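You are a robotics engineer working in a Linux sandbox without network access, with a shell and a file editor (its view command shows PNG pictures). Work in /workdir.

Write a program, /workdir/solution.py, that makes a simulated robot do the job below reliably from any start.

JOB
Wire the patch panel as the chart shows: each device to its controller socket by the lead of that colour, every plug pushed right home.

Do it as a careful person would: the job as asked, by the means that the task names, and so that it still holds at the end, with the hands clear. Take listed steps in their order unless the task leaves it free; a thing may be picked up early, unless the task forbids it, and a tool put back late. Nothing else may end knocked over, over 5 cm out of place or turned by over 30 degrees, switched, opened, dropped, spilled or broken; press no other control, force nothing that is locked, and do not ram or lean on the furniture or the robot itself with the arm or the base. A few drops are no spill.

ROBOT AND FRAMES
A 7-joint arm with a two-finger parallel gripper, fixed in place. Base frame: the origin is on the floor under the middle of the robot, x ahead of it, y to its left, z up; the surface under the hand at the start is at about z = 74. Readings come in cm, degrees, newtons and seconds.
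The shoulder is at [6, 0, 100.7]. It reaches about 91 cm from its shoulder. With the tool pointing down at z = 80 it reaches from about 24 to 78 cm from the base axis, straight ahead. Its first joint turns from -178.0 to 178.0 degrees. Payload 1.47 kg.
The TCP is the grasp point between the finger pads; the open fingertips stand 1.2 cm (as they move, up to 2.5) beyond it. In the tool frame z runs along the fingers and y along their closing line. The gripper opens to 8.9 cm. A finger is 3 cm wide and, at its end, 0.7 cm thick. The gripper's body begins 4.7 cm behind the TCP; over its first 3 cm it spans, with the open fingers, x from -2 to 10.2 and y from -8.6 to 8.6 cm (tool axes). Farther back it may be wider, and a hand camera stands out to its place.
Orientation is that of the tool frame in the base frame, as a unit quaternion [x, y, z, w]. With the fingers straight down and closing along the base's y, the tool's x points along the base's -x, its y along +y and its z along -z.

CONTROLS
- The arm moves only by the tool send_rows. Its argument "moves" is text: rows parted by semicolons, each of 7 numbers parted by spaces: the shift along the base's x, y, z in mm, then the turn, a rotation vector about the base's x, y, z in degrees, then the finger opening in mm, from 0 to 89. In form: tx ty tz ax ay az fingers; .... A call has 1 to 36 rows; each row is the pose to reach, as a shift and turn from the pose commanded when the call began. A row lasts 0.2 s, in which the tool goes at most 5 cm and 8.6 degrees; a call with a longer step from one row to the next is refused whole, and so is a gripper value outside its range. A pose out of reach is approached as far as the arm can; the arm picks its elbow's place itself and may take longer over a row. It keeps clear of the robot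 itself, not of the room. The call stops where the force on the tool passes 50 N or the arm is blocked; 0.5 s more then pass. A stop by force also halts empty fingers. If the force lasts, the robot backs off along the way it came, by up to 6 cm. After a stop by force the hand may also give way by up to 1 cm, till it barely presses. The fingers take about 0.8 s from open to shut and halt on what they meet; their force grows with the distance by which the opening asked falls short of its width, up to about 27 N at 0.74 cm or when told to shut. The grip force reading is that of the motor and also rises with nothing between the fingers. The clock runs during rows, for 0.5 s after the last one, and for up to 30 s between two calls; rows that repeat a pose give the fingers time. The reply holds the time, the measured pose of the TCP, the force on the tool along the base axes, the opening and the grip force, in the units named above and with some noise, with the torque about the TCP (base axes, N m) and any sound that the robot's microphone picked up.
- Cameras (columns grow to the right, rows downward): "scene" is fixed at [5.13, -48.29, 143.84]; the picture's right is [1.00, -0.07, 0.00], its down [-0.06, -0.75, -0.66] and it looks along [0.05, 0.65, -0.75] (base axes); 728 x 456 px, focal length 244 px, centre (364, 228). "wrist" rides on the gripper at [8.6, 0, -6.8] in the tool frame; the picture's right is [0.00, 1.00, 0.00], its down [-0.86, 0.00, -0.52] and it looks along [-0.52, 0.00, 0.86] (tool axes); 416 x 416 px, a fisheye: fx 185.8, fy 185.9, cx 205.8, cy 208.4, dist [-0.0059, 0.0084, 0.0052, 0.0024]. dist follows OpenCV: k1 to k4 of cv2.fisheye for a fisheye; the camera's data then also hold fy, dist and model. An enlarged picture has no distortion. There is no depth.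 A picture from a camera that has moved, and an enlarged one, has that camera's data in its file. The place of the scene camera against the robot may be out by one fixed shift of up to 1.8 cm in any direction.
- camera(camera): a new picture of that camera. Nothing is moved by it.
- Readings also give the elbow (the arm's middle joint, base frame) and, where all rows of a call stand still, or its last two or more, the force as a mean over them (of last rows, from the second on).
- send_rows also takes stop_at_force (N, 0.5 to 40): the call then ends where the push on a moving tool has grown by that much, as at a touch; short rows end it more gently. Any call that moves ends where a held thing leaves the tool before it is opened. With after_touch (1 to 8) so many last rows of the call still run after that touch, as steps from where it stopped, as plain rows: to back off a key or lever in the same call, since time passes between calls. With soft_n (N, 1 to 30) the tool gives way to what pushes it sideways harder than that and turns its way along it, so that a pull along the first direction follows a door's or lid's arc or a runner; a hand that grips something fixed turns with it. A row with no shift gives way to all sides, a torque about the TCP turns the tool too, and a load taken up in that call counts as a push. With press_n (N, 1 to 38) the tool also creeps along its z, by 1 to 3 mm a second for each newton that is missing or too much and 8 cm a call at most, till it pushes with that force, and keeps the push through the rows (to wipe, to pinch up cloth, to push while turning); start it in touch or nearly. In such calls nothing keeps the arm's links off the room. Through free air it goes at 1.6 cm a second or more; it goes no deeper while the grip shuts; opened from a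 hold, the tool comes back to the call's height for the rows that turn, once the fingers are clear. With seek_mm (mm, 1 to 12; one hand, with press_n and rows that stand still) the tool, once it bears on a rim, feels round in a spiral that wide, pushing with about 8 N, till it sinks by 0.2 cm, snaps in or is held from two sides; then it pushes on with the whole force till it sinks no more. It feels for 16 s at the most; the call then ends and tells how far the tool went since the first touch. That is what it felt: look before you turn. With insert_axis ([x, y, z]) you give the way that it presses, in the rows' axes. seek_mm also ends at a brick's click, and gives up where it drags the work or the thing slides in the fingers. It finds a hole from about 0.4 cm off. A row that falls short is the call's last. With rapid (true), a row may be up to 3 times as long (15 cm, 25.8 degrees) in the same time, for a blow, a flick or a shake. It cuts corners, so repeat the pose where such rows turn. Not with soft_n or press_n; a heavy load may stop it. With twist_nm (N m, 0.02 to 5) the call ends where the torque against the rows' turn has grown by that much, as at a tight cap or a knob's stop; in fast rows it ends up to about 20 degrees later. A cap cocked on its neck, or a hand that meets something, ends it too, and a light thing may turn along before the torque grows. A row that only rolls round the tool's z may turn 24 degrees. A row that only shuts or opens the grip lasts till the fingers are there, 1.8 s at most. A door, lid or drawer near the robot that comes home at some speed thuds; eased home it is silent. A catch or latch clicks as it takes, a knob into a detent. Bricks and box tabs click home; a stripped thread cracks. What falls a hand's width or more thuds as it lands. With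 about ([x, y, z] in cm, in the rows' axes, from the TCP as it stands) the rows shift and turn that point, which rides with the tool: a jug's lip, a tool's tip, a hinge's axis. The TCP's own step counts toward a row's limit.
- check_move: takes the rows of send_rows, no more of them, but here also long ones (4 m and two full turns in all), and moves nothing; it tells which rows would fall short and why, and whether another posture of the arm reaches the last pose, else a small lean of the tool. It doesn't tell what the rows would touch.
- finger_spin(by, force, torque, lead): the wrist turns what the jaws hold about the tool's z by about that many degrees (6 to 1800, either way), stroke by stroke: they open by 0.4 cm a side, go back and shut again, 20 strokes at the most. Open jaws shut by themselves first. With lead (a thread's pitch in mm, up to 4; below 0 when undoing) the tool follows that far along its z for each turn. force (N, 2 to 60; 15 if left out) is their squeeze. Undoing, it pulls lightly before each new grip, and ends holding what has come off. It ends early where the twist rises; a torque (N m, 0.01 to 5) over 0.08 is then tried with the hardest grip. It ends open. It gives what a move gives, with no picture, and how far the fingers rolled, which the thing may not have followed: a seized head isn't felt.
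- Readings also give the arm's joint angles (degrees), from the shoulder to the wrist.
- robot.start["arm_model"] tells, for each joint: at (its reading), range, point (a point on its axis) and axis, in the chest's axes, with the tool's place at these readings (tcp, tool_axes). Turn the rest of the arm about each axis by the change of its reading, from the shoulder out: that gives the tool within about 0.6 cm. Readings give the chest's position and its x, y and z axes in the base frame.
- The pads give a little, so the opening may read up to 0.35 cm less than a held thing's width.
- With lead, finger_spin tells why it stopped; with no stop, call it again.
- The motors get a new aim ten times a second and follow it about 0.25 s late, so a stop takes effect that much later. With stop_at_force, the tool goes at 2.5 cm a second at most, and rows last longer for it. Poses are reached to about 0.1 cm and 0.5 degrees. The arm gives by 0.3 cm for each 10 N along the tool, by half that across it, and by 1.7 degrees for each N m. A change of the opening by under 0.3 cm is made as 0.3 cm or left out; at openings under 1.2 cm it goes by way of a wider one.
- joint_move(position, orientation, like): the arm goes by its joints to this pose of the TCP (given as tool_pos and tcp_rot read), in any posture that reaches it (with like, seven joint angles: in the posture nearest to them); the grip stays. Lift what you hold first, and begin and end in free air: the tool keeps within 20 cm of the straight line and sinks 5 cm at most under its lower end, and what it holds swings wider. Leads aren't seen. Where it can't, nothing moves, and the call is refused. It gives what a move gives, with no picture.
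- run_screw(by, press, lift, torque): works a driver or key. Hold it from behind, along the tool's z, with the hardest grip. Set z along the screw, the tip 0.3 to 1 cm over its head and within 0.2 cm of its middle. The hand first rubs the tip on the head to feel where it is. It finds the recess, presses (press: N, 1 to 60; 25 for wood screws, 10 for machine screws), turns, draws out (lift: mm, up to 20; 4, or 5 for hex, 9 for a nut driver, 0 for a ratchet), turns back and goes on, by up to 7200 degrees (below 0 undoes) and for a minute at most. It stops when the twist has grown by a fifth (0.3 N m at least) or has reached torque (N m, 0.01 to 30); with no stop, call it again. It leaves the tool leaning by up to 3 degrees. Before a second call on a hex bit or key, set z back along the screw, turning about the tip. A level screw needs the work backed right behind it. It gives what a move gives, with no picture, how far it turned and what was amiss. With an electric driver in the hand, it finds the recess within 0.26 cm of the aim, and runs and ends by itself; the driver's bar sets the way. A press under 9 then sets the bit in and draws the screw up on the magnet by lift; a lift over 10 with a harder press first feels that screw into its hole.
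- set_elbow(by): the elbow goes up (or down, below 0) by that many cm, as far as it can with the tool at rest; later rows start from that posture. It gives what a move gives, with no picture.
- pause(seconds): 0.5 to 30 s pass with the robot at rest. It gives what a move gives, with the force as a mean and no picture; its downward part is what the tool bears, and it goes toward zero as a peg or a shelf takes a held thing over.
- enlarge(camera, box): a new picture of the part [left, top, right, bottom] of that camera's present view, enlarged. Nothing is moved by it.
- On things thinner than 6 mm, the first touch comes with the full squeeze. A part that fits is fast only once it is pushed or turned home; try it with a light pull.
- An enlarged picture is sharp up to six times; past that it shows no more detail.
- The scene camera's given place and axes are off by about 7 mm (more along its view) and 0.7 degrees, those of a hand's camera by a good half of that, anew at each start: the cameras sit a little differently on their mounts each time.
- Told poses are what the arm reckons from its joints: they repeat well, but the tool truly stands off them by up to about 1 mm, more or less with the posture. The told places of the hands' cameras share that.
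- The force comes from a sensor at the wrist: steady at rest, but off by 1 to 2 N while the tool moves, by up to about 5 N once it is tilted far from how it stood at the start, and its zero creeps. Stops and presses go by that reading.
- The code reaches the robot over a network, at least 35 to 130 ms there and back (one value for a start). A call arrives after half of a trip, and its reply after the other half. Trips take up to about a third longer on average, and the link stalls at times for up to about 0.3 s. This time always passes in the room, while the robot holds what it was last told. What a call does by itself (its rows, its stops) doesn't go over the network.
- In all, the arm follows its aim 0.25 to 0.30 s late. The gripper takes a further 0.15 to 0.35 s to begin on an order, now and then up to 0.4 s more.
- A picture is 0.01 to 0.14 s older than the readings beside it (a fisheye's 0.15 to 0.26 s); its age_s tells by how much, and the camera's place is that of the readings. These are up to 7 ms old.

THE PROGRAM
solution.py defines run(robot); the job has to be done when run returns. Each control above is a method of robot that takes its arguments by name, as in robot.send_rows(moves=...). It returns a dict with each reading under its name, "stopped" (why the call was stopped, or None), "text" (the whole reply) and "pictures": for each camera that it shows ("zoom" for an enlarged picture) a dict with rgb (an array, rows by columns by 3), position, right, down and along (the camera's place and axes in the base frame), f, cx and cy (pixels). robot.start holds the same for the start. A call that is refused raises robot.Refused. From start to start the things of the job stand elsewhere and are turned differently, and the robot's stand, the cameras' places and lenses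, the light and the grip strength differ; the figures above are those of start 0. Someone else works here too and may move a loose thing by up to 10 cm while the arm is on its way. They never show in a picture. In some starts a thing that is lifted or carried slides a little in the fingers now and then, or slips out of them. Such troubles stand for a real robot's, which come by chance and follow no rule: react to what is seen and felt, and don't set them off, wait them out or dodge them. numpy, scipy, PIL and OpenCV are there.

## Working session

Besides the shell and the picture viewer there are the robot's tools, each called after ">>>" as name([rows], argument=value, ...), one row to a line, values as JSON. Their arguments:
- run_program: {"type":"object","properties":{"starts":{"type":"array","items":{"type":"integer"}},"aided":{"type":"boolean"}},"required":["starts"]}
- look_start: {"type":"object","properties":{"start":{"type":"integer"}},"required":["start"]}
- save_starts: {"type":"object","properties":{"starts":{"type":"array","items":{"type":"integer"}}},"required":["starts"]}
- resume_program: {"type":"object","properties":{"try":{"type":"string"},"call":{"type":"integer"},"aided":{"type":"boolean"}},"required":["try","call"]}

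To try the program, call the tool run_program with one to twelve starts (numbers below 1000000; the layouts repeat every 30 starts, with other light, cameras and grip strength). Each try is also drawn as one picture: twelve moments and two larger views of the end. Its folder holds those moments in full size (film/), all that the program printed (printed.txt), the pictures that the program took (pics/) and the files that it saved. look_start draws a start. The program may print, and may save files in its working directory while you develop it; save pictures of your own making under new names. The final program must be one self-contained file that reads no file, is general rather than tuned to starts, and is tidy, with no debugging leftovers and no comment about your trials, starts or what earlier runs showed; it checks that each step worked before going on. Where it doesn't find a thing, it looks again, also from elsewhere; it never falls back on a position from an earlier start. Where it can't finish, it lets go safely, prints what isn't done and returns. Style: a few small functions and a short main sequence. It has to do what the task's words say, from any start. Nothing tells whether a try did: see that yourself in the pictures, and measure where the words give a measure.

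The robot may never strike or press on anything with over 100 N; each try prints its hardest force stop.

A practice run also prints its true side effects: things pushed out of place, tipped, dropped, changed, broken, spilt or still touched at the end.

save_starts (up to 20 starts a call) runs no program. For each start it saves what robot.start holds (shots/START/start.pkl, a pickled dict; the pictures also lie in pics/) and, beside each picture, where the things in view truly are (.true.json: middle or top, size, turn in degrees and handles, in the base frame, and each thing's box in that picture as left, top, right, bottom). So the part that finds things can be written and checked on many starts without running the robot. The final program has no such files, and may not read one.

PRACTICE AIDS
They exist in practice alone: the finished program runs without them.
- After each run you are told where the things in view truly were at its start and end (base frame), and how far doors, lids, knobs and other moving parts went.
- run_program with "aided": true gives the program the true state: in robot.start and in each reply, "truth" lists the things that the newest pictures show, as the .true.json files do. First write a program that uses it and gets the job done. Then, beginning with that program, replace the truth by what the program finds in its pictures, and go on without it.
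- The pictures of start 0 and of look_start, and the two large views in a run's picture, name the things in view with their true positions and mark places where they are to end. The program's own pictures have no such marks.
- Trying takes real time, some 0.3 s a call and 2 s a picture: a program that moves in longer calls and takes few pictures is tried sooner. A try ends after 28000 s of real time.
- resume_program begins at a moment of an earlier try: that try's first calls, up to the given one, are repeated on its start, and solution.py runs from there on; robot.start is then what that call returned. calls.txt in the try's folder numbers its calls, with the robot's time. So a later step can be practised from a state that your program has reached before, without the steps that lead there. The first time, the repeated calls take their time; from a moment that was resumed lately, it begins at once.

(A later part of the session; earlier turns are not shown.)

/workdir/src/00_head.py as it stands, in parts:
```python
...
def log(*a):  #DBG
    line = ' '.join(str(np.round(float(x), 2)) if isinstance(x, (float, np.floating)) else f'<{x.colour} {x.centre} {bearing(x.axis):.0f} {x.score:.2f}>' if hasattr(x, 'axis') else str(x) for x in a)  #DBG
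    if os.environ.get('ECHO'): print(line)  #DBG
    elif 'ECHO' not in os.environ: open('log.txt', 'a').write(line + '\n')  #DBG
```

>>> run_program(starts=[0,1,3,8], aided=true)

```text
start 0: the program ran to its end; ended at 1339 s after 797 calls; force stops 0; side effects: none; picture: runs/012_start0/film.png
truly, at the start (base frame, cm): patch lead middle [52.1, 28.0, 74.2]; plug middle [42.2, 27.7, 74.6], turned -106.0 degrees; plug middle [41.1, 23.9, 74.6], turned -106.0 degrees; patch lead middle [50.5, 19.7, 74.2]; plug middle [42.6, 17.1, 74.6], turned -102.0 degrees; plug middle [41.7, 13.2, 74.6], turned -102.0 degrees; patch lead middle [66.9, 19.2, 74.2]; plug middle [56.5, 23.1, 74.6], turned -102.0 degrees; plug middle [55.7, 19.2, 74.6], turned -102.0 degrees; patch lead middle [67.8, -25.4, 75.3]; plug middle [61.3, -25.7, 74.6], turned -59.0 degrees; plug middle [62.9, -29.4, 74.6], turned -64.0 degrees; patch lead middle [57.5, -27.6, 74.3]; plug middle [46.6, -31.7, 74.6], turned -59.0 degrees; plug middle [48.6, -35.2, 74.6], turned -59.0 degrees; patch lead middle [48.5, -47.8, 74.2]
truly, at the end (base frame, cm): patch lead middle [61.8, -12.4, 80.2]; plug middle [58.8, -7.4, 78.5], turned -131.0 degrees; plug middle [51.8, -17.0, 78.5], turned -31.0 degrees; patch lead middle [59.6, 8.0, 79.7]; plug middle [58.8, 7.1, 78.8], turned -135.0 degrees; plug middle [51.8, 2.2, 78.5], turned -27.0 degrees; patch lead middle [59.2, -10.8, 81.9]; plug middle [58.8, -17.0, 78.5], turned -167.0 degrees; plug middle [51.8, -12.2, 78.6], turned -47.0 degrees; patch lead middle [50.1, 3.7, 78.6]; plug middle [45.4, -0.9, 74.7], turned -13.0 degrees; plug middle [50.9, 6.5, 78.1], turned -32.0 degrees; patch lead middle [58.8, -11.9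, 81.0]; plug middle [51.8, -7.4, 78.5], turned -130.0 degrees; plug middle [58.8, -12.2, 78.6], turned 82.0 degrees; patch lead middle [60.5, -3.8, 84.1]
wired 10

start 1: the program ran to its end; ended at 1348 s after 780 calls; force stops 0; side effects: none; picture: runs/012_start1/film.png
truly, at the start (base frame, cm): patch lead middle [71.7, 32.0, 74.2]; plug middle [61.0, 36.8, 74.6], turned -104.0 degrees; plug middle [60.0, 32.9, 74.6], turned -104.0 degrees; patch lead middle [50.8, 16.6, 74.6]; plug middle [41.7, 23.5, 74.6], turned -120.0 degrees; plug middle [39.8, 20.0, 74.6], turned -120.0 degrees; patch lead middle [60.0, 22.2, 74.2]; plug middle [49.3, 17.3, 74.6], turned -55.0 degrees; plug middle [51.6, 14.0, 74.6], turned -55.0 degrees; patch lead middle [56.1, -30.1, 74.2]; plug middle [46.6, -24.1, 74.6], turned -120.0 degrees; plug middle [44.6, -27.6, 74.6], turned -120.0 degrees; patch lead middle [74.8, -37.3, 74.2]; plug middle [63.5, -34.6, 74.6], turned -94.0 degrees; plug middle [63.2, -38.6, 74.6], turned -94.0 degrees; patch lead middle [60.9, -40.7, 74.2]
truly, at the end (base frame, cm): patch lead middle [57.3, -5.0, 80.4]; plug middle [46.4, 7.1, 74.9], turned -156.0 degrees; plug middle [56.8, -17.0, 78.5], turned -49.0 degrees; patch lead middle [66.5, 2.5, 81.0]; plug middle [63.8, 7.0, 79.0], turned 176.0 degrees; plug middle [56.8, 2.2, 78.5], turned -48.0 degrees; patch lead middle [58.2, -19.5, 80.0]; plug middle [56.8, -12.2, 78.5], turned -29.0 degrees; plug middle [63.8, -17.0, 78.5], turned -96.0 degrees; patch lead middle [66.1, 5.6, 80.7]; plug middle [56.8, 7.0, 78.5], turned -138.0 degrees; plug middle [63.8, -2.6, 78.5], turned -15.0 degrees; patch lead middle [62.3, -8.2, 84.1]; plug middle [56.8, -7.4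, 78.5], turned -151.0 degrees; plug middle [63.8, -12.2, 78.5], turned 50.0 degrees; patch lead middle [60.9, -40.6, 74.2]
wired 9

start 3: the program ran to its end; ended at 1346 s after 810 calls; force stops 0; side effects: none; picture: runs/012_start3/film.png
truly, at the start (base frame, cm): patch lead middle [52.1, 40.6, 74.2]; plug middle [41.2, 42.1, 74.6], turned -78.0 degrees; plug middle [40.3, 37.9, 74.6], turned -91.0 degrees; patch lead middle [61.6, 41.3, 74.3]; plug middle [49.7, 39.6, 74.7], turned -75.0 degrees; plug middle [51.8, 35.3, 74.7], turned -70.0 degrees; patch lead middle [46.9, 21.6, 74.2]; plug middle [37.8, 20.6, 74.6], turned -109.0 degrees; plug middle [36.6, 16.8, 74.6], turned -109.0 degrees; patch lead middle [46.0, -12.0, 74.3]; plug middle [36.8, -6.8, 74.6], turned -60.0 degrees; plug middle [38.8, -10.3, 74.6], turned -60.0 degrees; patch lead middle [54.9, -21.1, 74.2]; plug middle [46.1, -13.3, 74.6], turned -122.0 degrees; plug middle [44.0, -16.7, 74.6], turned -122.0 degrees; patch lead middle [57.7, -33.7, 74.2]
truly, at the end (base frame, cm): patch lead middle [61.5, -5.0, 82.0]; plug middle [58.8, 2.6, 78.5], turned -146.0 degrees; plug middle [51.8, -7.0, 78.6], turned -43.0 degrees; patch lead middle [61.6, 12.5, 80.7]; plug middle [58.8, 17.0, 78.5], turned 169.0 degrees; plug middle [51.8, 12.2, 78.5], turned -49.0 degrees; patch lead middle [52.9, -9.7, 79.7]; plug middle [58.8, -7.0, 78.5], turned 33.0 degrees; plug middle [51.8, -2.2, 78.5], turned -28.0 degrees; patch lead middle [56.3, 8.1, 80.4]; plug middle [51.8, 17.0, 78.5], turned -150.0 degrees; plug middle [58.8, 7.4, 78.5], turned -61.0 degrees; patch lead middle [50.2, -3.5, 82.3]; plug middle [51.8, 2.6, 78.5], turned -140.0 degrees; plug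 middle [58.8, -2.2, 78.5], turned 81.0 degrees; patch lead middle [32.1, -0.3, 75.6]
wired 10

start 8: the program ran to its end; ended at 1375 s after 753 calls; force stops 0; side effects: none; picture: runs/012_start8/film.png
truly, at the start (base frame, cm): patch lead middle [52.7, 23.1, 74.2]; plug middle [41.6, 24.3, 74.6], turned -79.0 degrees; plug middle [40.9, 20.2, 74.6], turned -88.0 degrees; patch lead middle [62.4, 22.6, 74.4]; plug middle [51.6, 26.8, 74.7], turned -102.0 degrees; plug middle [51.1, 24.6, 74.6], turned -107.0 degrees; patch lead middle [46.3, 7.0, 74.2]; plug middle [36.1, 4.1, 74.6], turned -83.0 degrees; plug middle [36.6, 0.1, 74.6], turned -83.0 degrees; patch lead middle [50.8, -42.3, 74.2]; plug middle [43.3, -33.3, 74.6], turned -126.0 degrees; plug middle [40.8, -36.5, 74.6], turned -129.0 degrees; patch lead middle [53.4, -41.0, 74.5]; plug middle [41.7, -42.9, 74.7], turned -67.0 degrees; plug middle [43.4, -46.8, 74.7], turned -73.0 degrees; patch lead middle [64.9, -47.8, 74.2]
truly, at the end (base frame, cm): patch lead middle [52.7, 23.3, 74.2]; plug middle [41.6, 24.3, 74.7], turned -79.0 degrees; plug middle [40.9, 20.5, 74.6], turned -85.0 degrees; patch lead middle [62.4, 22.6, 74.4]; plug middle [51.6, 26.8, 74.7], turned -102.0 degrees; plug middle [51.1, 24.6, 74.6], turned -107.0 degrees; patch lead middle [51.3, -19.4, 80.4]; plug middle [58.8, -22.0, 78.5], turned -173.0 degrees; plug middle [51.8, -17.2, 78.5], turned -166.0 degrees; patch lead middle [61.4, -0.2, 84.6]; plug middle [51.8, 2.0, 79.0], turned -141.0 degrees; plug middle [58.8, -7.6, 78.5], turned -32.0 degrees; patch lead middle [38.2, -16.8, 74.9]; plug middle [46.1, -19.6, 76.0], turned 93.0 degrees; plug middle [31.2, -9.4, 74.7], turned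 152.0 degrees; patch lead middle [53.2, -8.8, 79.7]
wired 5
```

```bash
cd /workdir && cat > lg.sh <<'EOF'
#!/bin/bash
# lg.sh run : condensed log with clock
awk '/^   \./{t=$2; next} /^  pic/{p=$2; next} /^  effort/{next} /^again/{next} {printf "%s p%s %s\n", int(t), p, substr($0,1,150)}' runs/$1/log.txt
EOF
chmod +x lg.sh; ./lg.sh 012_start0 | grep -v '^[0-9]* p[0-9]* scene'
```

```text
29 p6 fit [12, 12, 12, 12, 12] 0.14 [51.77 -5.06 77.4  -0.05  0.05  0.12  0.19  0.02 -0.25  0.2 ]
29 p6 colours [ 0.01 -0.07] [ 0.07 -0.23]
35 p8 chart [array([1, 2, 0, 5, 3, 4]), array([0, 1, 2, 3, 4, 5]), array([0, 5, 3, 1, 2, 4])] [0.8910050988197327, 0.869289219379425, 0.7662980775050026] [0
35 p8 chart at (array([76.46, -1.83, 74.  ]), 7.769385965080119) {'red': ((0, 1), (1, 0)), 'black': ((0, 2), (1, 1)), 'yellow': ((0, 0), (1, 2)), 'green': (
51 p11 PLUG <red [41.8  13.02 74.65] 170 1.00> (0, 1)
51 p11 place [ 33.86 -11.04  74.65] -112 0.56 20
59 p13 pinch (350.0, 0, 0) [0. 0. 0. 0. 0. 0.]
62 p13 pinch touch [0.09 0.   0.04]
80 p14 laid 80.33 -23.5 0.06
80 p14 ready <red [ 33.81 -11.02  74.65] -135 0.97> 0.0 -135.5
88 p15 ready <red [ 33.85 -11.06  74.65] -136 0.97> 0.0 -135.69
91 p15 level touch [-0.01  0.03  0.01]
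94 p16 held 1.27 0.04 -0.04 -0.01 0.88
102 p17 ring (0, 1) [0.02 0.03 0.  ] 1.0
105 p17 first touch [ 0.02  0.03 -0.28]
108 p17 SEAT (0, 1) True [ 0.18  0.25 -1.57] corner 0.17 stopped in row 8: it sank and bears again, or is held from two sides; the commanded pose is now the m
122 p19 PLUG <red [37.09 21.23 74.65] 100 0.97> (1, 0)
122 p19 ready <red [37.09 21.23 74.65] 100 0.97> 0.0 100.0
128 p20 ready <red [37.04 21.13 74.65] 104 0.97> 0.0 103.89
131 p20 level touch [-0.   -0.04  0.01]
134 p21 held 1.27 0.04 0.07 -0.28 0.88
141 p22 ring (1, 0) [-0.06  0.04  0.  ] 1.0
144 p22 first touch [ 0.07 -0.04 -0.29]
147 p22 SEAT (1, 0) True [ 0.14 -0.11 -1.26] corner 0.45 stopped in row 8: it sank and bears again, or is held from two sides; the commanded pose is now the m
170 p26 PLUG <green [41.25 23.73 74.65] 170 0.98> (0, 5)
170 p26 place [ 33.86 -11.04  74.65] -112 0.54 20
179 p28 pinch (350.0, 0, 0) [0. 0. 0. 0. 0. 0.]
182 p28 pinch touch [-0.03  0.05  0.05]
199 p29 laid 84.1 -3.79 0.09
199 p29 ready <green [ 33.79 -11.1   74.65] -116 0.97> 0.0 -115.79
208 p30 ready <green [ 33.77 -11.15  74.65] -116 0.97> 0.0 -115.76
211 p30 level touch [0.08 0.05 0.  ]
213 p31 held 1.27 -0.01 -0.05 -1.26 0.89
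221 p32 ring (0, 5) [0.02 0.03 0.  ] 1.0
224 p32 first touch [ 0.09  0.13 -0.37]
227 p32 SEAT (0, 5) True [ 0.16  0.25 -1.54] corner 0.1 stopped in row 8: it sank and bears again, or is held from two sides; the commanded pose is now the me
240 p34 PLUG <green [39.84  4.91 74.65] 110 1.00> (1, 3)
240 p34 ready <green [39.84  4.91 74.65] 110 1.00> 0.0 None
240 p34 place [33.88  6.96 74.65] 116.67 0.5 20
246 p36 pinch (290.0, 0, 0) [0. 0. 0. 0. 0. 0.]
250 p36 pinch touch [0.08 0.01 0.03]
261 p37 laid 9.21 -1.24 0.2
261 p37 ready <green [34.03  7.09 74.65] 115 0.96> 0.0 115.43
270 p38 ready <green [33.96  7.12 74.65] 115 0.95> 0.0 115.34
273 p38 level touch [-0.01 -0.03  0.01]
276 p39 held 1.27 -0.02 0.13 0.59 0.9
284 p40 ring (1, 3) [-0.01 -0.01  0.  ] 1.0
286 p40 first touch [ 0.01  0.03 -0.23]
290 p40 SEAT (1, 3) True [ 0.19 -0.31 -1.47] corner 0.15 stopped in row 8: it sank and bears again, or is held from two sides; the commanded pose is now the m
315 p44 PLUG <white [55.91 19.07 74.65] 170 0.99> (0, 4)
315 p44 place [ 33.86 -11.04  74.65] -112 0.94 20
322 p46 pinch (350.0, 0, 0) [0.   0.   0.   0.   0.   0.01]
325 p46 pinch touch [-0.01  0.06  0.04]
342 p47 laid 79.95 0.55 0.33
342 p47 ready <white [ 33.54 -10.97  74.65] -111 0.93> 0.0 -111.45
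350 p48 ready <white [ 33.63 -11.01  74.65] -112 0.89> 0.0 -111.56
354 p48 level touch [0.03 0.02 0.02]
356 p49 held 1.27 0.03 -0.09 -0.78 0.74
364 p50 ring (0, 4) [0.02 0.05 0.  ] 1.0
367 p50 first touch [-0.    0.07 -0.39]
370 p50 SEAT (0, 4) True [ 0.03  0.17 -1.54] corner 0.26 stopped in row 8: it sank and bears again, or is held from two sides; the commanded pose is now the m
383 p52 PLUG <white [46.96 15.44 74.65] 90 0.97> (1, 5)
383 p52 ready <white [46.96 15.44 74.65] 90 0.97> 0.0 None
383 p52 place [30.88  9.96 74.65] 123.23 1.34 20
390 p54 pinch (90.0, 0, 0) [0. 0. 0. 0. 0. 0.]
394 p54 pinch touch [-0.    0.02  0.04]
406 p55 laid 33.43 5.54 0.57
406 p55 ready <white [30.33  9.8  74.65] 129 0.87> 0.0 128.77
412 p56 ready <white [30.29  9.88 74.65] 129 0.90> 0.0 128.66
415 p56 level touch [0.02 0.02 0.  ]
418 p57 held 1.27 0.04 0.17 1.59 0.56
426 p58 ring (1, 5) [-0.02  0.    0.  ] 1.0
429 p58 first touch [-0.01 -0.04 -0.31]
433 p58 SEAT (1, 5) True [ 0.17 -0.33 -1.52] corner 0.17 stopped in row 8: it sank and bears again, or is held from two sides; the commanded pose is now the m
456 p62 PLUG <blue [ 46.78 -31.61  74.65] -150 0.99> (0, 3)
456 p62 place [33.87  0.96 74.65] 112 0.44 20
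463 p64 pinch (30.00000000000003, 0, 0) [0. 0. 0. 0. 0. 0.]
467 p64 pinch touch [-0.06  0.06  0.03]
484 p65 laid -98.84 -3.02 0.33
484 p65 ready <blue [33.66  0.71 74.65] 109 0.98> 0.0 108.98
492 p66 ready <blue [33.63  0.76 74.65] 109 0.96> 0.0 109.16
495 p66 level touch [-0.05 -0.04 -0.02]
498 p67 held 1.27 -0.03 0.11 -2.17 0.9
506 p68 ring (0, 3) [-0.   -0.01  0.  ] 1.0
508 p68 first touch [ 0.04  0.01 -0.18]
512 p68 SEAT (0, 3) True [ 0.21 -0.17 -1.5 ] corner 0.22 stopped in row 8: it sank and bears again, or is held from two sides; the commanded pose is now the m
526 p70 PLUG <blue [ 43.86 -33.37  74.65] -110 1.00> (1, 4)
526 p70 ready <blue [ 43.86 -33.37  74.65] -110 1.00> 0.0 None
526 p70 place [ 33.85 -32.04  74.65] -116.09 0.76 20
532 p72 pinch (-109.99999999999999, 0, 0) [0.02 0.   0.   0.   0.   0.  ]
536 p72 pinch touch [0.01 0.02 0.05]
548 p73 laid -4.35 -10.32 0.5
548 p73 ready <blue [ 34.25 -31.74  74.65] -126 0.96> 0.0 -126.4
553 p74 ready <blue [ 34.12 -31.94  74.65] -127 0.97> 0.0 -127.16
557 p74 level touch [0.03 0.02 0.02]
559 p75 held 1.27 0.03 -0.0 -0.82 0.89
567 p76 ring (1, 4) [-0.02  0.02  0.  ] 1.0
569 p76 first touch [-0.01  0.03 -0.28]
572 p76 SEAT (1, 4) True [ 0.11  0.15 -1.53] corner 0.33 stopped in row 8: it sank and bears again, or is held from two sides; the commanded pose is now the m
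597 p80 PLUG <yellow [ 60.51 -32.12  74.65] -110 1.00> (0, 0)
597 p80 place [33.87  0.96 74.65] 112 1.01 20
605 p82 pinch (70.00000000000001, 0, 0) [0. 0. 0. 0. 0. 0.]
609 p82 pinch touch [0.02 0.01 0.04]
627 p83 laid -144.11 -13.33 0.14
627 p83 ready <yellow [33.76  0.87 74.65] 99 0.97> 0.0 98.67
635 p84 ready <yellow [33.73  0.93 74.65] 99 0.96> 0.0 98.64
638 p84 level touch [ 0.03 -0.01 -0.01]
641 p85 held 1.27 0.01 0.07 -1.41 0.9
648 p86 ring (0, 0) [-0.   -0.02  0.  ] 1.0
651 p86 first touch [-0.02 -0.02 -0.18]
655 p86 SEAT (0, 0) True [ 0.29 -0.33 -1.45] corner 0.08 stopped in row 8: it sank and bears again, or is held from two sides; the commanded pose is now the m
669 p88 PLUG <yellow [43.92  2.9  74.65] -120 0.59> (1, 2)
669 p88 ready <yellow [43.92  2.9  74.65] -120 0.59> 0.0 None
669 p88 place [33.9  30.96 74.65] 116.67 1.75 20
677 p90 pinch (59.999999999999986, 34, -10) [0.06 0.06 0.01 0.09 0.01 0.08]
677 p90 STUCK there is no room for the hand at the yellow lead
685 p92 STUCK no plug could be found to take
688 p94 PLUG <yellow [43.92  2.9  74.65] -120 0.59> (1, 2)
688 p94 ready <yellow [43.92  2.9  74.65] -120 0.59> 0.0 None
688 p94 place [33.89 27.96 74.65] 120.4 1.81 20
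694 p95 STUCK the yellow lead is not where it was
709 p95 PULLED (0, 0) 1.27
738 p99 PLUG <yellow [33.43 -1.19 74.65] -70 0.80> (0, 0)
738 p99 place [33.87  0.96 74.65] 112 1.89 20
746 p101 pinch (110.00000000000001, 0, 0) [0.23 0.3  0.2  0.39 0.18 0.48]
749 p101 pinch touch [0.07 0.04 0.36]
770 p102 laid -5.37 12.12 1.16
770 p102 ready <yellow [34.24  2.06 74.65] 124 0.91> 0.14 None
770 p102 place [ 33.86 -20.04  74.65] -112 1.7 20
780 p104 pinch (304.1171482294283, 0, 0) [0.11 0.09 0.1  0.08 0.1  0.07]
783 p104 pinch touch [0.01 0.03 0.38]
800 p105 laid 124.23 -142.16 1.45
800 p105 ready <yellow [ 33.56 -18.63  74.65] 106 0.93> 0.11 None
800 p105 place [30.87 -2.04 74.65] 112 1.22 20
809 p107 pinch (285.84042969544817, 0, 0) [0.05 0.07 0.08 0.08 0.07 0.03]
813 p107 pinch touch [ 0.03 -0.    0.37]
829 p108 laid 3.72 160.36 4.34
829 p108 ready <yellow [29.58 -6.18 74.65] -88 0.84> 0.12 None
829 p108 STUCK the yellow plug would not lie well
843 p112 PLUG <yellow [29.7  -6.33 74.65] -80 0.84> (0, 0)
843 p112 place [33.88  6.96 74.65] 112 1.55 20
851 p114 pinch (99.99999999999997, 0, 0) [0.1  0.06 0.07 0.07 0.06 0.04]
854 p114 pinch touch [ 0.09 -0.03  0.51]
872 p115 laid -160.63 -23.64 0.6
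872 p115 ready <yellow [33.4   6.6  74.65] 88 0.93> 0.1 None
872 p115 place [33.87  3.96 74.65] 112 1.86 20
881 p117 pinch (88.36115643370209, 0, 0) [0.02 0.   0.04 0.   0.04 0.  ]
885 p117 pinch touch [ 0.07 -0.    0.04]
902 p118 laid 22.87 -14.91 0.81
902 p118 ready <yellow [33.65  3.18 74.65] 97 0.88> 0.04 97.09
908 p119 ready <yellow [33.67  3.27 74.65] 97 0.89> 0.04 97.27
911 p119 level touch [-0.06 -0.03  0.04]
913 p120 held 1.27 -0.02 -0.0 -1.71 0.92
921 p121 ring (0, 0) [-0.02 -0.02  0.  ] 0.77
930 p122 first touch [-0.01  0.03 -0.01]
947 p122 SEAT (0, 0) False [ 0.48  0.23 -1.06] corner 0.81 None
955 p122 SHOULDER (0, 0) False False 2.31
964 p122 PULLED (0, 0) 0.0
964 p122 STUCK a plug could not be drawn out
981 p126 PLUG <black [ 40.02 -40.19  74.65] 150 0.77> (0, 2)
981 p126 place [33.87 -2.04 74.65] 112 2.12 20
987 p128 pinch (330.0, 0, 0) [0. 0. 0. 0. 0. 0.]
991 p128 pinch touch [-0.   -0.02  0.05]
1007 p129 laid -35.89 -3.15 0.22
1007 p129 ready <black [33.69 -2.18 74.65] 109 0.86> 0.0 108.85
1015 p130 ready <black [33.68 -2.15 74.65] 109 0.69> 0.0 108.9
1018 p130 level touch [ 0.01 -0.05  0.02]
1021 p131 held 1.27 -0.0 0.04 -1.95 0.77
1028 p132 ring (0, 2) [-0.04  0.03  0.  ] 1.0
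1031 p132 first touch [ 0.11 -0.06 -0.23]
1034 p132 SEAT (0, 2) True [ 0.2  -0.13 -1.41] corner 0.35 stopped in row 8: it sank and bears again, or is held from two sides; the commanded pose is now the m
1048 p134 PLUG <black [ 40.31 -24.87  74.65] -140 0.70> (1, 1)
1048 p134 ready <black [ 40.31 -24.87  74.65] -140 0.70> 0.0 None
1048 p134 place [ 30.85 -23.04  74.65] -125.0 1.2 20
1055 p136 pinch (40.0, 0, 0) [0. 0. 0. 0. 0. 0.]
1058 p136 pinch touch [-0.03 -0.01  0.05]
1070 p137 laid 8.6 -22.5 0.55
1070 p137 ready <black [ 30.99 -22.51  74.65] -148 0.73> 0.0 -147.5
1078 p138 ready <black [ 30.99 -22.56  74.65] -147 0.68> 0.0 -147.25
1082 p138 level touch [ 0.03 -0.03  0.  ]
1085 p139 held 1.27 -0.02 -0.08 -0.99 0.67
1093 p140 ring (1, 1) [-0.05 -0.04  0.  ] 1.0
1096 p140 first touch [ 0.01 -0.   -0.2 ]
1100 p140 SEAT (1, 1) True [ 0.24  0.26 -1.52] corner 0.22 stopped in row 8: it sank and bears again, or is held from two sides; the commanded pose is now the m
1105 p140 SNAG 0 [-0.05  0.08 -0.05]
1109 p140 SNAG 2.5 [1.7  1.89 5.96]
1115 p140 SNAG 5 [3.24 3.77 5.09]
1139 p144 STUCK no plug could be found to take
1154 p148 STUCK no plug could be found to take
1166 p152 STUCK no plug could be found to take
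1179 p156 STUCK no plug could be found to take
1193 p160 STUCK no plug could be found to take
1206 p164 STUCK no plug could be found to take
1218 p168 STUCK no plug could be found to take
1232 p172 STUCK no plug could be found to take
1247 p176 STUCK no plug could be found to take
1262 p180 STUCK no plug could be found to take
1277 p184 STUCK no plug could be found to take
1288 p188 STUCK no plug could be found to take
1303 p192 STUCK no plug could be found to take
```

View /workdir/runs/012_start0/film.png

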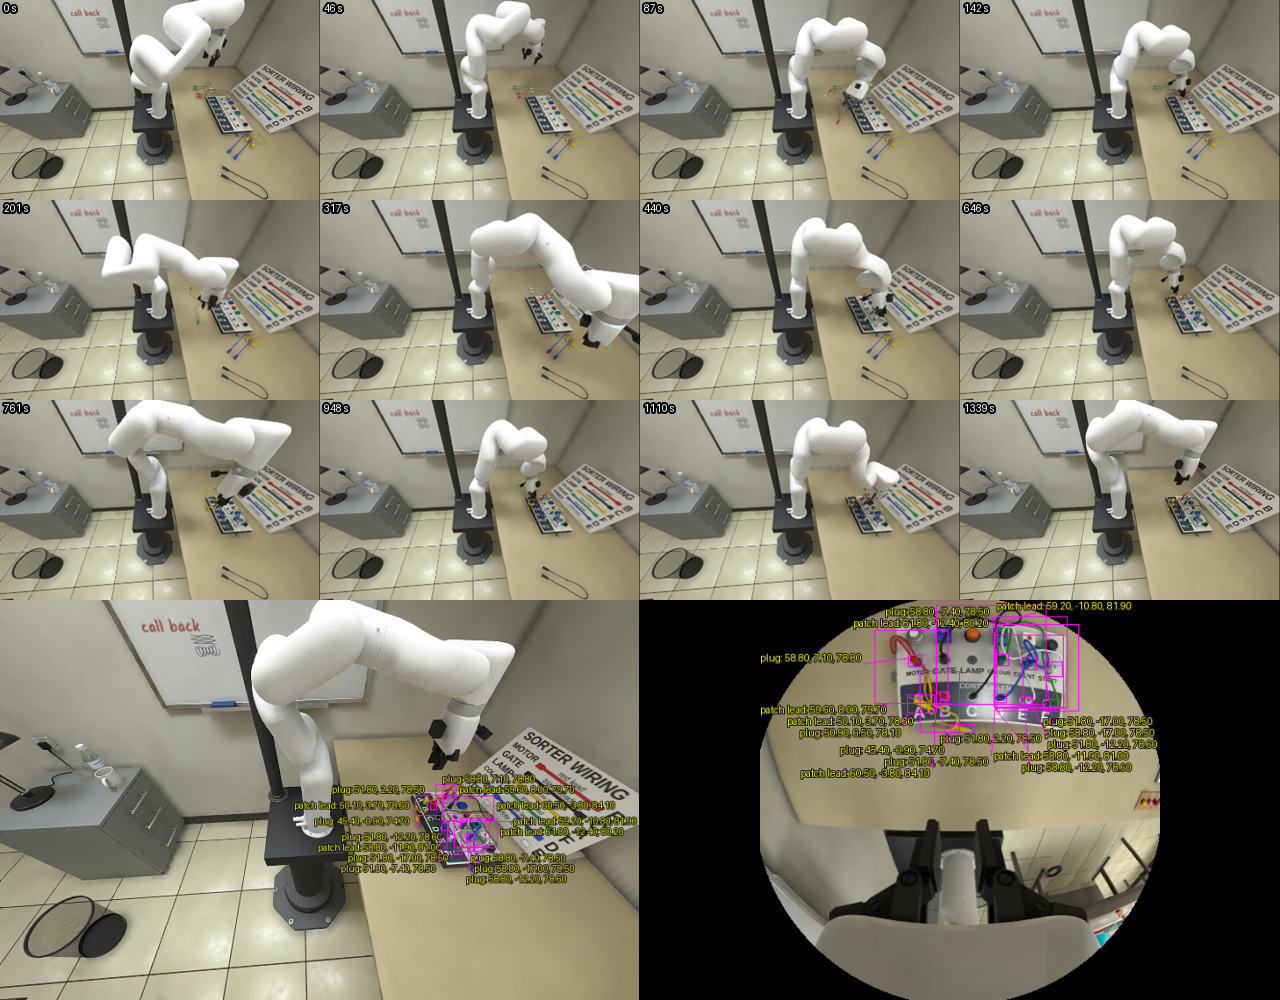

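```bash
cd /workdir && cat > lg.sh <<'EOF'
#!/bin/bash
# lg.sh run : condensed log with clock
awk '/^   \./{t=$2; next} /^  pic/{p=$2; next} /^  effort/{next} /^again/{next} /^(scene|fit|colours|chart|level touch|pinch touch|first touch)/{next} {sub(/stopped in row.*/,""); gsub(/ 74.65/,""); gsub(/  +/," "); gsub(/0000000+[0-9]*|9999999+[0-9]*/,""); printf "%s p%s %s\n", int(t), p, substr($0,1,110)}' runs/$1/log.txt
EOF
./lg.sh 012_start1 | grep -v ' ready ' | head -150
```

```text
48 p11 PLUG <yellow [ 46.96 -24.18 ] 150 1.00> (0, 0)
48 p11 place [38.98 1.17] 112 0.5 20
55 p13 pinch (330.0, 0, 0) [0. 0. 0. 0. 0. 0.]
75 p14 laid -38.03 -6.53 0.16
89 p16 held 1.29 0.02 0.04 0.17 0.91
97 p17 ring (0, 0) [-0.11 0. 0. ] 1.0
103 p17 SEAT (0, 0) True [ 0.14 -0.3 -1.65] corner 0.06 
116 p19 PLUG <yellow [ 44.33 -14.08 ] -140 1.00> (1, 2)
116 p19 place [ 38.94 -16.83 ] -116.86 0.73 20
123 p21 pinch (40.0, 0, 0) [0. 0.02 0.01 0.01 0.01 0.01]
138 p22 laid 21.91 -24.23 0.38
153 p24 held 1.29 0.04 -0.04 -0.02 0.89
162 p25 ring (1, 2) [-0.01 0. 0. ] 1.0
169 p25 SEAT (1, 2) True [ 0.14 0.23 -1.42] corner 0.27 
193 p29 PLUG <red [39.98 20.01] 150 1.00> (0, 1)
193 p29 place [ 35.95 -10.83 ] -112 0.61 20
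201 p31 pinch (330.0, 0, 0) [0.01 0.02 0.01 0.03 0. 0.04]
222 p32 laid 97.88 0.13 0.27
236 p34 held 1.29 -0.01 -0.03 0.3 0.9
244 p35 ring (0, 1) [-0.08 -0.08 0. ] 1.0
251 p35 SEAT (0, 1) True [ 0.15 0.23 -1.43] corner 0.27 
264 p37 PLUG <red [43.33 23.81] 140 1.00> (1, 0)
275 p39 held 1.29 -0.0 -0.06 1.28 0.91
284 p40 ring (1, 0) [-0.17 0.05 0. ] 1.0
290 p40 SEAT (1, 0) False [ 0.16 -0.09 -1.13] corner 0.72 
300 p40 SHOULDER (1, 0) True False 3.0
324 p44 PLUG <white [49.29 17.41] -140 0.94> (0, 4)
324 p44 place [ 38.95 -10.83 ] -112 0.67 20
333 p46 pinch (40.0, 0, 0) [0.02 0.05 0.01 0.03 0.04 0.04]
353 p47 laid 33.58 1.61 0.1
368 p49 held 1.29 0.02 -0.02 1.05 0.68
376 p50 ring (0, 4) [ 0.04 -0.01 0. ] 1.0
383 p50 SEAT (0, 4) True [ 0.21 0.27 -1.51] corner 0.14 
396 p52 PLUG <white [55.98 15.25] 40 0.94> (1, 5)
396 p52 place [36. 10.17] 123.13 1.56 20
403 p54 pinch (40.0, 0, 0) [0.01 0. 0. 0. 0. 0. ]
420 p55 laid 83.88 2.04 0.21
431 p57 held 1.29 0.02 -0.36 1.95 0.65
439 p58 ring (1, 5) [-0.04 0.03 0. ] 1.0
449 p58 SEAT (1, 5) True [ 0.48 -0.11 -1.7 ] corner 0.03 
472 p62 PLUG <blue [ 63.75 -34.69 ] 180 0.98> (0, 3)
472 p62 place [38.98 1.17] 112 0.89 20
479 p64 pinch (360.0, 0, 0) [0.01 0.02 0.01 0.03 0. 0.03]
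500 p65 laid -64.4 -1.61 0.12
514 p67 held 1.29 -0.03 -0.06 0.65 0.92
522 p68 ring (0, 3) [-0.12 -0.02 0. ] 1.0
529 p68 SEAT (0, 3) True [ 0.19 -0.19 -1.61] corner 0.09 
542 p70 PLUG <blue [ 51.07 -33.5 ] -80 1.00> (1, 4)
554 p72 held 1.29 0.08 0.03 -0.58 0.85
562 p73 ring (1, 4) [0.03 0.01 0. ] 0.83
579 p74 SEAT (1, 4) False [ 0.82 0.94 -1.5 ] corner 0.24 
586 p74 SHOULDER (1, 4) False False 2.21
596 p74 PULLED (1, 4) 1.22
597 p75 ring (1, 4) [-0.03 0.02 0. ] 0.7
606 p76 STUCK the blue plug did not go home
624 p81 STUCK no plug could be found to take
639 p86 STUCK no plug could be found to take
652 p86 PULLED (0, 3) 1.29
683 p90 PLUG <blue [42.12 -8.09] 170 0.91> (0, 3)
683 p90 place [38.98 1.17] 112 1.52 20
691 p92 pinch (350.0, 0, 0) [0.08 0.09 0.09 0.11 0.08 0.08]
711 p93 laid -57.41 -8.1 0.62
725 p95 held 1.29 0.07 -0.05 -0.9 0.83
733 p96 ring (0, 3) [-0.03 -0.02 0. ] 1.0
739 p96 SEAT (0, 3) True [ 0.18 -0.33 -1.63] corner 0.14 
753 p98 PLUG <blue [ 45. -18.31 ] 110 0.99> (1, 4)
765 p100 held 1.29 -0.1 -0.02 0.24 0.9
773 p101 ring (1, 4) [-0.11 0.09 0. ] 0.52
800 p102 SEAT (1, 4) False [ 0.52 0.12 -1.68] corner -0.01 None
808 p102 SHOULDER (1, 4) False False 2.26
816 p102 PULLED (1, 4) 0.0
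816 p102 STUCK a plug could not be drawn out
835 p107 STUCK no plug could be found to take
848 p112 STUCK no plug could be found to take
861 p112 PULLED (0, 3) 1.29
890 p116 PLUG <blue [39.19 -3.29] 160 0.98> (0, 3)
890 p116 place [35.98 1.17] 112 1.43 20
897 p118 pinch (340.0, 0, 0) [0.1 0.05 0.12 0.01 0.13 0.02]
917 p119 laid -45.99 -79.46 1.32
917 p119 place [ 35.95 -10.83 ] -112 1.34 20
926 p121 pinch (32.54324260895631, 0, 0) [0.01 0. 0.02 0. 0.04 0.01]
930 p121 STUCK the fingers found no room beside the blue lead
946 p125 PLUG <blue [33.89 0.02] 70 0.95> (0, 3)
946 p125 place [ 35.94 -13.83 ] -112 1.7 20
954 p127 pinch (250.0, 0, 0) [0.15 0.13 0.17 0.1 0.19 0.1 ]
976 p128 laid 177.31 -0.38 1.27
991 p130 held 1.29 0.14 -0.04 1.14 0.73
998 p131 ring (0, 3) [ 0.02 -0. 0. ] 1.0
1006 p131 SEAT (0, 3) True [ 0.2 0.21 -1.49] corner 0.36 
1019 p133 STUCK no plug could be found to take
1021 p135 STUCK no plug could be found to take
1024 p137 STUCK no plug could be found to take
1037 p137 PULLED (0, 3) 1.29
1067 p141 PLUG <blue [35.38 0.81] -130 1.00> (0, 3)
1067 p141 place [ 38.94 -13.83 ] -112 1.32 20
1074 p143 pinch (50.0, 0, 0) [0.05 0.01 0.01 0.02 0. 0.06]
1096 p144 laid 15.5 -8.97 0.2
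1111 p146 held 1.33 0.25 -0.11 -2.58 0.84
1119 p147 ring (0, 3) [ 0. -0. 0.] 1.0
1126 p147 SEAT (0, 3) True [ 0.22 0.35 -1.47] corner 0.29 
1140 p149 PLUG <blue [47.14 -0.33] 180 0.97> (1, 4)
1140 p149 place [36.01 13.17] 125.0 1.58 20
1146 p151 pinch (360.0, 0, 0) [0.06 0.02 0.1 0.03 0.08 0.03]
1162 p152 laid -55.05 22.35 6.2
1162 p152 place [36.01 13.17] 125.0 1.06 20
1169 p154 pinch (327.3510904865866, 0, 0) [0.01 0.01 0.01 0.02 0. 0.02]
1184 p155 laid -21.57 9.52 6.46
1199 p157 held 1.29 -0.02 -0.06 0.32 0.9
1207 p158 ring (1, 4) [-0.03 -0.03 0. ] 0.73
1221 p159 SEAT (1, 4) True [ 0.16 -0.28 -1.68] corner 0.05 
1245 p163 PLUG <green [60.16 33. ] 170 0.96> (0, 5)
1245 p163 place [ 38.95 -10.83 ] -112 1.05 20
1253 p165 pinch (350.0, 0, 0) [0. 0. 0. 0. 0. 0.]
1274 p166 laid 82.41 0.45 0.2
1288 p168 held 1.29 -0.01 -0.0 0.89 0.89
1296 p169 ring (0, 5) [ 0. -0.02 0. ] 1.0
1302 p169 SEAT (0, 5) True [ 0.1 0.13 -1.36] corner 0.31 
```

```bash
cd /workdir && ./lg.sh 012_start3 | grep -v ' ready ' | grep -v -E ' (place|held|pinch) '| head -120; echo; ./lg.sh 012_start8 | grep -v ' ready ' | grep -v -E ' (place|held|pinch) '| head -120
```

```text
49 p11 PLUG <white [36.45 16.67] 160 0.97> (0, 4)
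79 p14 laid 86.94 -11.22 0.15
101 p17 ring (0, 4) [ 0. -0.02 0. ] 1.0
108 p17 SEAT (0, 4) True [ 0.14 0.36 -1.63] corner 0.05 
122 p19 PLUG <white [38.97 15.09] 130 0.93> (1, 5)
145 p22 laid -12.32 29.71 0.63
169 p25 ring (1, 5) [-0. 0.04 0. ] 1.0
177 p25 SEAT (1, 5) True [ 0.16 -0.37 -1.67] corner 0.1 
200 p29 PLUG <red [52.04 35.39] -160 1.00> (0, 1)
228 p32 laid 47.85 2.26 0.2
250 p35 ring (0, 1) [-0.03 0.01 0. ] 1.0
257 p35 SEAT (0, 1) True [ 0.29 0.43 -1.6 ] corner 0.05 
272 p37 PLUG <red [44.36 33.52] 140 0.97> (1, 0)
294 p40 ring (1, 0) [-0.06 0.05 0. ] 1.0
301 p40 SEAT (1, 0) True [ 0.17 -0.27 -1.59] corner 0.1 
325 p44 PLUG <green [40.26 37.79] 180 1.00> (0, 5)
352 p47 laid 68.63 1.36 0.13
375 p50 ring (0, 5) [ 0.01 -0.01 0. ] 1.0
381 p50 SEAT (0, 5) True [ 0.13 0.1 -1.44] corner 0.28 
395 p52 PLUG <green [41.99 14.75] 130 1.00> (1, 3)
418 p55 laid -8.73 18.64 0.36
442 p58 ring (1, 3) [-0.12 0.11 0. ] 1.0
449 p58 SEAT (1, 3) True [ 0.29 -0.3 -1.64] corner 0.03 
474 p62 PLUG <yellow [36.9 -6.71] -150 1.00> (0, 0)
502 p65 laid -97.92 26.93 0.11
526 p68 ring (0, 0) [-0.03 0.02 0. ] 1.0
532 p68 SEAT (0, 0) True [ 0.14 -0.2 -1.59] corner 0.0 
546 p70 PLUG <yellow [38.36 -0.97] -90 0.97> (1, 2)
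566 p73 ring (1, 2) [-0.04 0. 0. ] 1.0
572 p73 SEAT (1, 2) True [ 0.18 0.26 -1.45] corner 0.25 
596 p77 PLUG <blue [ 46.25 -13.46 ] 150 0.99> (0, 3)
625 p80 laid -34.99 -1.14 0.48
647 p83 ring (0, 3) [0.02 0.01 0. ] 1.0
654 p83 SEAT (0, 3) True [ 0.21 -0.3 -1.67] corner 0.01 
668 p85 PLUG <blue [ 42.57 -14.95 ] -90 1.00> (1, 4)
691 p88 laid -26.71 -2.09 0.38
711 p91 ring (1, 4) [-0.03 -0. 0. ] 1.0
717 p91 SEAT (1, 4) True [ 0.17 0.21 -1.58] corner 0.23 
741 p95 PLUG <black [ 46.8 -37.07 ] -150 0.63> (0, 2)
770 p98 laid -95.03 -1.55 0.13
793 p101 ring (0, 2) [-0.02 -0. 0. ] 1.0
799 p101 SEAT (0, 2) True [ 0.22 -0.15 -1.52] corner 0.17 
813 p103 PLUG <black [13.55 0.3 ] 170 0.73> (1, 1)
820 p105 STUCK the black lead is not where it was
826 p107 PLUG <black [17.59 9.74] -100 0.86> (1, 1)
833 p108 STUCK the black lead is not where it was
840 p110 PLUG <black [12.68 17.62] -90 0.77> (1, 1)
846 p111 STUCK the black lead is not where it was
862 p111 PULLED (0, 2) 1.27
892 p115 PLUG <black [17.36 2.41] 80 0.82> (0, 2)
911 p117 STUCK the fingers did not get the black lead alone
932 p122 PLUG <black [17.59 15.84] -100 0.83> (0, 2)
947 p124 STUCK the fingers did not get the black lead alone
972 p130 PLUG <black [ 17.87 -15.69 ] 100 0.78> (0, 2)
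989 p132 STUCK the fingers did not get the black lead alone
1011 p137 PLUG <black [17.39 16.18] -110 0.82> (0, 2)
1018 p139 STUCK the black lead is not where it was
1057 p148 PLUG <black [37.47 -3.04] 160 0.74> (0, 2)
1065 p150 STUCK the black lead is not where it was
1104 p159 PLUG <black [17.7 12.04] -90 0.88> (0, 2)
1110 p160 STUCK the black lead is not where it was
1136 p166 PLUG <black [ 17.85 -19.66 ] -90 0.73> (0, 2)
1156 p168 STUCK the fingers did not get the black lead alone
1196 p177 PLUG <black [ 17.47 -14.51 ] 30 0.66> (0, 2)
1214 p179 STUCK the fingers did not get the black lead alone
1216 p179 REFUSED it found no way there; nothing moved
1251 p188 PLUG <black [37.75 -3.04] 160 0.69> (0, 2)
1258 p190 STUCK the black lead is not where it was
1298 p199 PLUG <black [37.33 -2.9 ] 160 0.68> (0, 2)
1306 p201 STUCK the black lead is not where it was

51 p11 PLUG <white [36.31 3.9 ] -170 0.88> (0, 4)
80 p14 laid 60.75 0.48 0.26
103 p17 ring (0, 4) [-0.08 -0.05 0. ] 1.0
110 p17 SEAT (0, 4) True [ 0.38 0.38 -1.65] corner -0.05 
123 p19 PLUG <white [41.66 9.59] 100 0.98> (1, 5)
146 p22 laid 19.63 -0.35 0.05
170 p25 ring (1, 5) [-0.06 0.07 0. ] 1.0
176 p25 SEAT (1, 5) False [ 0.22 -0.22 -0.95] corner 0.83 
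187 p25 SHOULDER (1, 5) True False 1.24
196 p25 PULLED (1, 5) 0.0
196 p25 STUCK a plug could not be drawn out
205 p27 PLUG <white [ 12.72 -29.38 ] 90 0.43> (1, 5)
211 p28 STUCK the white lead is not where it was
217 p30 PLUG <white [ 12.72 -29.66 ] 90 0.44> (1, 5)
223 p31 STUCK the white lead is not where it was
240 p31 PULLED (0, 4) 1.28
272 p35 PLUG <white [ 30.9 -21.59 ] 130 0.89> (0, 4)
301 p38 laid 158.15 151.78 0.36
324 p41 ring (0, 4) [-0.04 -0.02 0. ] 1.0
331 p41 SEAT (0, 4) True [ 0.28 0.33 -1.71] corner -0.04 
344 p43 PLUG <white [ 31.64 -20.28 ] 90 0.95> (1, 5)
371 p46 laid 143.73 -46.49 3.64
398 p49 ring (1, 5) [-0.03 0. 0. ] 1.0
406 p49 SEAT (1, 5) False [ 0.29 0.27 -1.03] corner 0.65 
416 p49 SHOULDER (1, 5) True False 3.09
424 p49 PULLED (1, 5) 1.28
425 p50 ring (1, 5) [-0.07 -0.02 0. ] 1.0
439 p51 SEAT (1, 5) True [ 0.04 0.04 -1.69] corner 0.42 
462 p55 PLUG <yellow [ 43.4 -33.51 ] 150 0.97> (0, 0)
489 p58 laid -32.07 -2.56 0.12
512 p61 ring (0, 0) [-0.01 0. 0. ] 1.0
518 p61 SEAT (0, 0) False [ 0.13 -0.09 -1. ] corner 0.72 
528 p61 SHOULDER (0, 0) True False 2.93
541 p63 PLUG <yellow [ 39.23 -22.22 ] -130 1.00> (1, 2)
565 p66 laid 15.16 -17.44 0.26
586 p69 ring (1, 2) [-0.08 -0.05 0. ] 1.0
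592 p69 SEAT (1, 2) True [ 0.26 0.4 -1.58] corner 0.09 
617 p73 PLUG <blue [ 41.81 -43.29 ] -160 0.99> (0, 3)
645 p76 laid -92.57 -12.66 0.23
667 p79 ring (0, 3) [-0.02 0.05 0. ] 1.0
673 p79 SEAT (0, 3) False [ 0.22 -0.19 -1. ] corner 0.78 
683 p79 SHOULDER (0, 3) True False 3.01
691 p79 PULLED (0, 3) 1.28
692 p80 ring (0, 3) [-0.03 0.03 0. ] 1.0
706 p81 SEAT (0, 3) False [ 0.06 -0.11 -1.17] corner 1.06 
716 p81 SHOULDER (0, 3) True False 2.59
725 p81 PULLED (0, 3) 1.28
726 p82 ring (0, 3) [-0.06 0.02 0. ] 0.97
739 p83 SEAT (0, 3) False [ 0.14 -0.1 -1.16] corner 1.05 
749 p83 SHOULDER (0, 3) True False 2.54
758 p83 PULLED (0, 3) 1.28
758 p83 STUCK the blue plug did not go home
791 p87 PLUG <blue [ 30.33 -11.97 ] -70 1.00> (0, 3)
822 p90 laid -177.27 -32.97 0.88
844 p93 ring (0, 3) [0.01 0.05 0. ] 1.0
850 p93 SEAT (0, 3) False [ 0.09 -0.11 -1. ] corner 0.79 
859 p93 SHOULDER (0, 3) True False 3.02
868 p93 PULLED (0, 3) 1.28
869 p94 ring (0, 3) [0.02 0.02 0. ] 1.0
892 p95 SEAT (0, 3) False [ 0.03 -0.11 -1.07] corner 1.13 
900 p95 SHOULDER (0, 3) True False 3.1
909 p95 PULLED (0, 3) 1.28
910 p96 ring (0, 3) [-0.01 0.01 0. ] 1.0
938 p97 SEAT (0, 3) False [ 0.03 -0.09 -1.1 ] corner 1.17 None
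948 p97 SHOULDER (0, 3) True False 1.93
957 p97 PULLED (0, 3) 0.0
957 p97 STUCK a plug could not be drawn out
976 p101 PLUG <blue [ 38.1 -25.38 ] -100 1.00> (0, 3)
1006 p104 laid -145.15 -1.05 0.7
1028 p107 ring (0, 3) [-0.12 0.06 0. ] 1.0
1034 p107 SEAT (0, 3) False [ 0.22 -0.13 -0.89] corner 1.0 
1045 p107 SHOULDER (0, 3) True False 2.96
1059 p109 STUCK no plug could be found to take
1062 p111 STUCK no plug could be found to take
1065 p113 STUCK no plug could be found to take
1079 p113 PULLED (0, 3) 1.28
1111 p117 PLUG <blue [30.84 -9.37] -110 0.86> (0, 3)
1127 p119 STUCK the blue lead did not stay in the hand
1157 p123 PLUG <black [ 54.14 -51.37 ] -150 0.70> (0, 2)
1189 p126 laid -96.19 -0.4 0.06
1213 p129 ring (0, 2) [0.01 0. 0. ] 1.0
1228 p129 SEAT (0, 2) True [ 0.34 -0.29 -1.52] corner -0.01 
1241 p131 PLUG <black [ 43. -32.17 ] -100 0.70> (1, 1)
1265 p134 laid -20.79 -10.26 0.29
1286 p137 ring (1, 1) [0. 0.03 0. ] 0.48
1314 p138 SEAT (1, 1) False [ 0.19 -0.52 -0.68] corner 1.32 None
1322 p138 SHOULDER (1, 1) False False 2.31
1332 p138 PULLED (1, 1) 0.0
1332 p138 STUCK a plug could not be drawn out
```

```bash
cd /workdir && awk '/^   \./{t=$2} t>508 && t<534' runs/012_start8/log.txt | cut -c1-190; grep -n -i -E 'seek|press' runs/012_start8/calls.txt | head -8 | cut -c1-300; ls runs/012_start8 | head -20
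```

```text
   . 509.1 [50.63  3.47 86.65] [0.8, -0.4, -0.4] 1.28 28.0 [-32  -1  44 141 -44  35 -82]  
   . 512.2 [50.55  3.38 83.22] [0.5, 0.0, -0.4] 1.28 27.5 [-32   6  43 140 -56  34 -72]  
  pic 61 near [168, 179, 244, 255]
ring (0, 0) [-0.01  0.    0.  ] 1.0
   . 513.2 [50.56  3.34 82.88] [0.7, 0.0, -0.5] 1.28 27.7 [-32   6  43 140 -57  34 -71]  
   . 514.9 [50.63  3.47 81.97] [0.3, 0.2, 0.4] 1.28 27.9 [-34   9  46 140 -61  35 -68] row 5: the force on the tool changed by as much as was aske 
first touch [ 0.05  0.06 -0.18]
   . 518.0 [50.63  3.55 81.06] [0.7, 0.1, 1.4] 1.28 28.1 [-31  12  44 139 -67  38 -61] row 8: it sank and bears again, or is held from two sides;  
SEAT (0, 0) False [ 0.13 -0.09 -1.  ] corner 0.72 stopped in row 8: it sank and bears again, or is held from two sides; the commanded pose is now the measured one
   . 518.9 [50.63  3.55 81.06] [0.8, 0.2, 0.4] 1.28 27.7 [-31  12  44 139 -67  38 -61]  
   . 520.5 [50.64  3.55 81.06] [0.5, 0.0, 0.1] 2.35 0.0 [-31  12  44 139 -67  38 -61]  
   . 522.1 [51.8   1.91 84.35] [0.1, -0.3, -0.5] 2.35 0.1 [ -50   13   53  129  -16   44 -115]  
   . 523.8 [51.8   1.93 84.35] [0.0, -0.3, -0.4] 0.92 0.1 [ -50   13   53  129  -16   44 -115]  
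   . 525.9 [51.82  1.94 82.95] [0.1, -0.2, 1.2] 0.92 0.2 [ -48   16   51  129  -19   42 -113] row 8: the force on the tool changed by as much as was aske 
   . 528.2 [52.06  1.88 82.86] [-6.4, -2.3, 24.3] 0.88 12.0 [ -48   16   51  129  -19   42 -113]  
SHOULDER (0, 0) True False 2.93
   . 529.0 [51.56  2.01 83.07] [2.9, -0.1, -3.4] 0.71 7.3 [ -49   15   52  130  -17   42 -114]  
   . 530.6 [51.57  2.02 83.24] [-0.2, -0.3, -0.5] 2.44 0.0 [ -49   15   52  130  -17   42 -114]  
   . 531.5 [51.57  2.02 83.24] [-0.1, -0.2, -0.4] 2.44 0.0 [ -49   15   52  130  -17   42 -114]  
calls.txt
film
film.png
log.txt
pics
printed.txt
solution.py
v001_find.pkl
v002_cal.pkl
v003_cal.pkl
v004_cal.pkl
v005_cal.pkl
v006_cal.pkl
v007_chart.pkl
v008_chart.pkl
v009_wide.pkl
v010_wide.pkl
v011_wide.pkl
v012_close.pkl
v013_close.pkl
```

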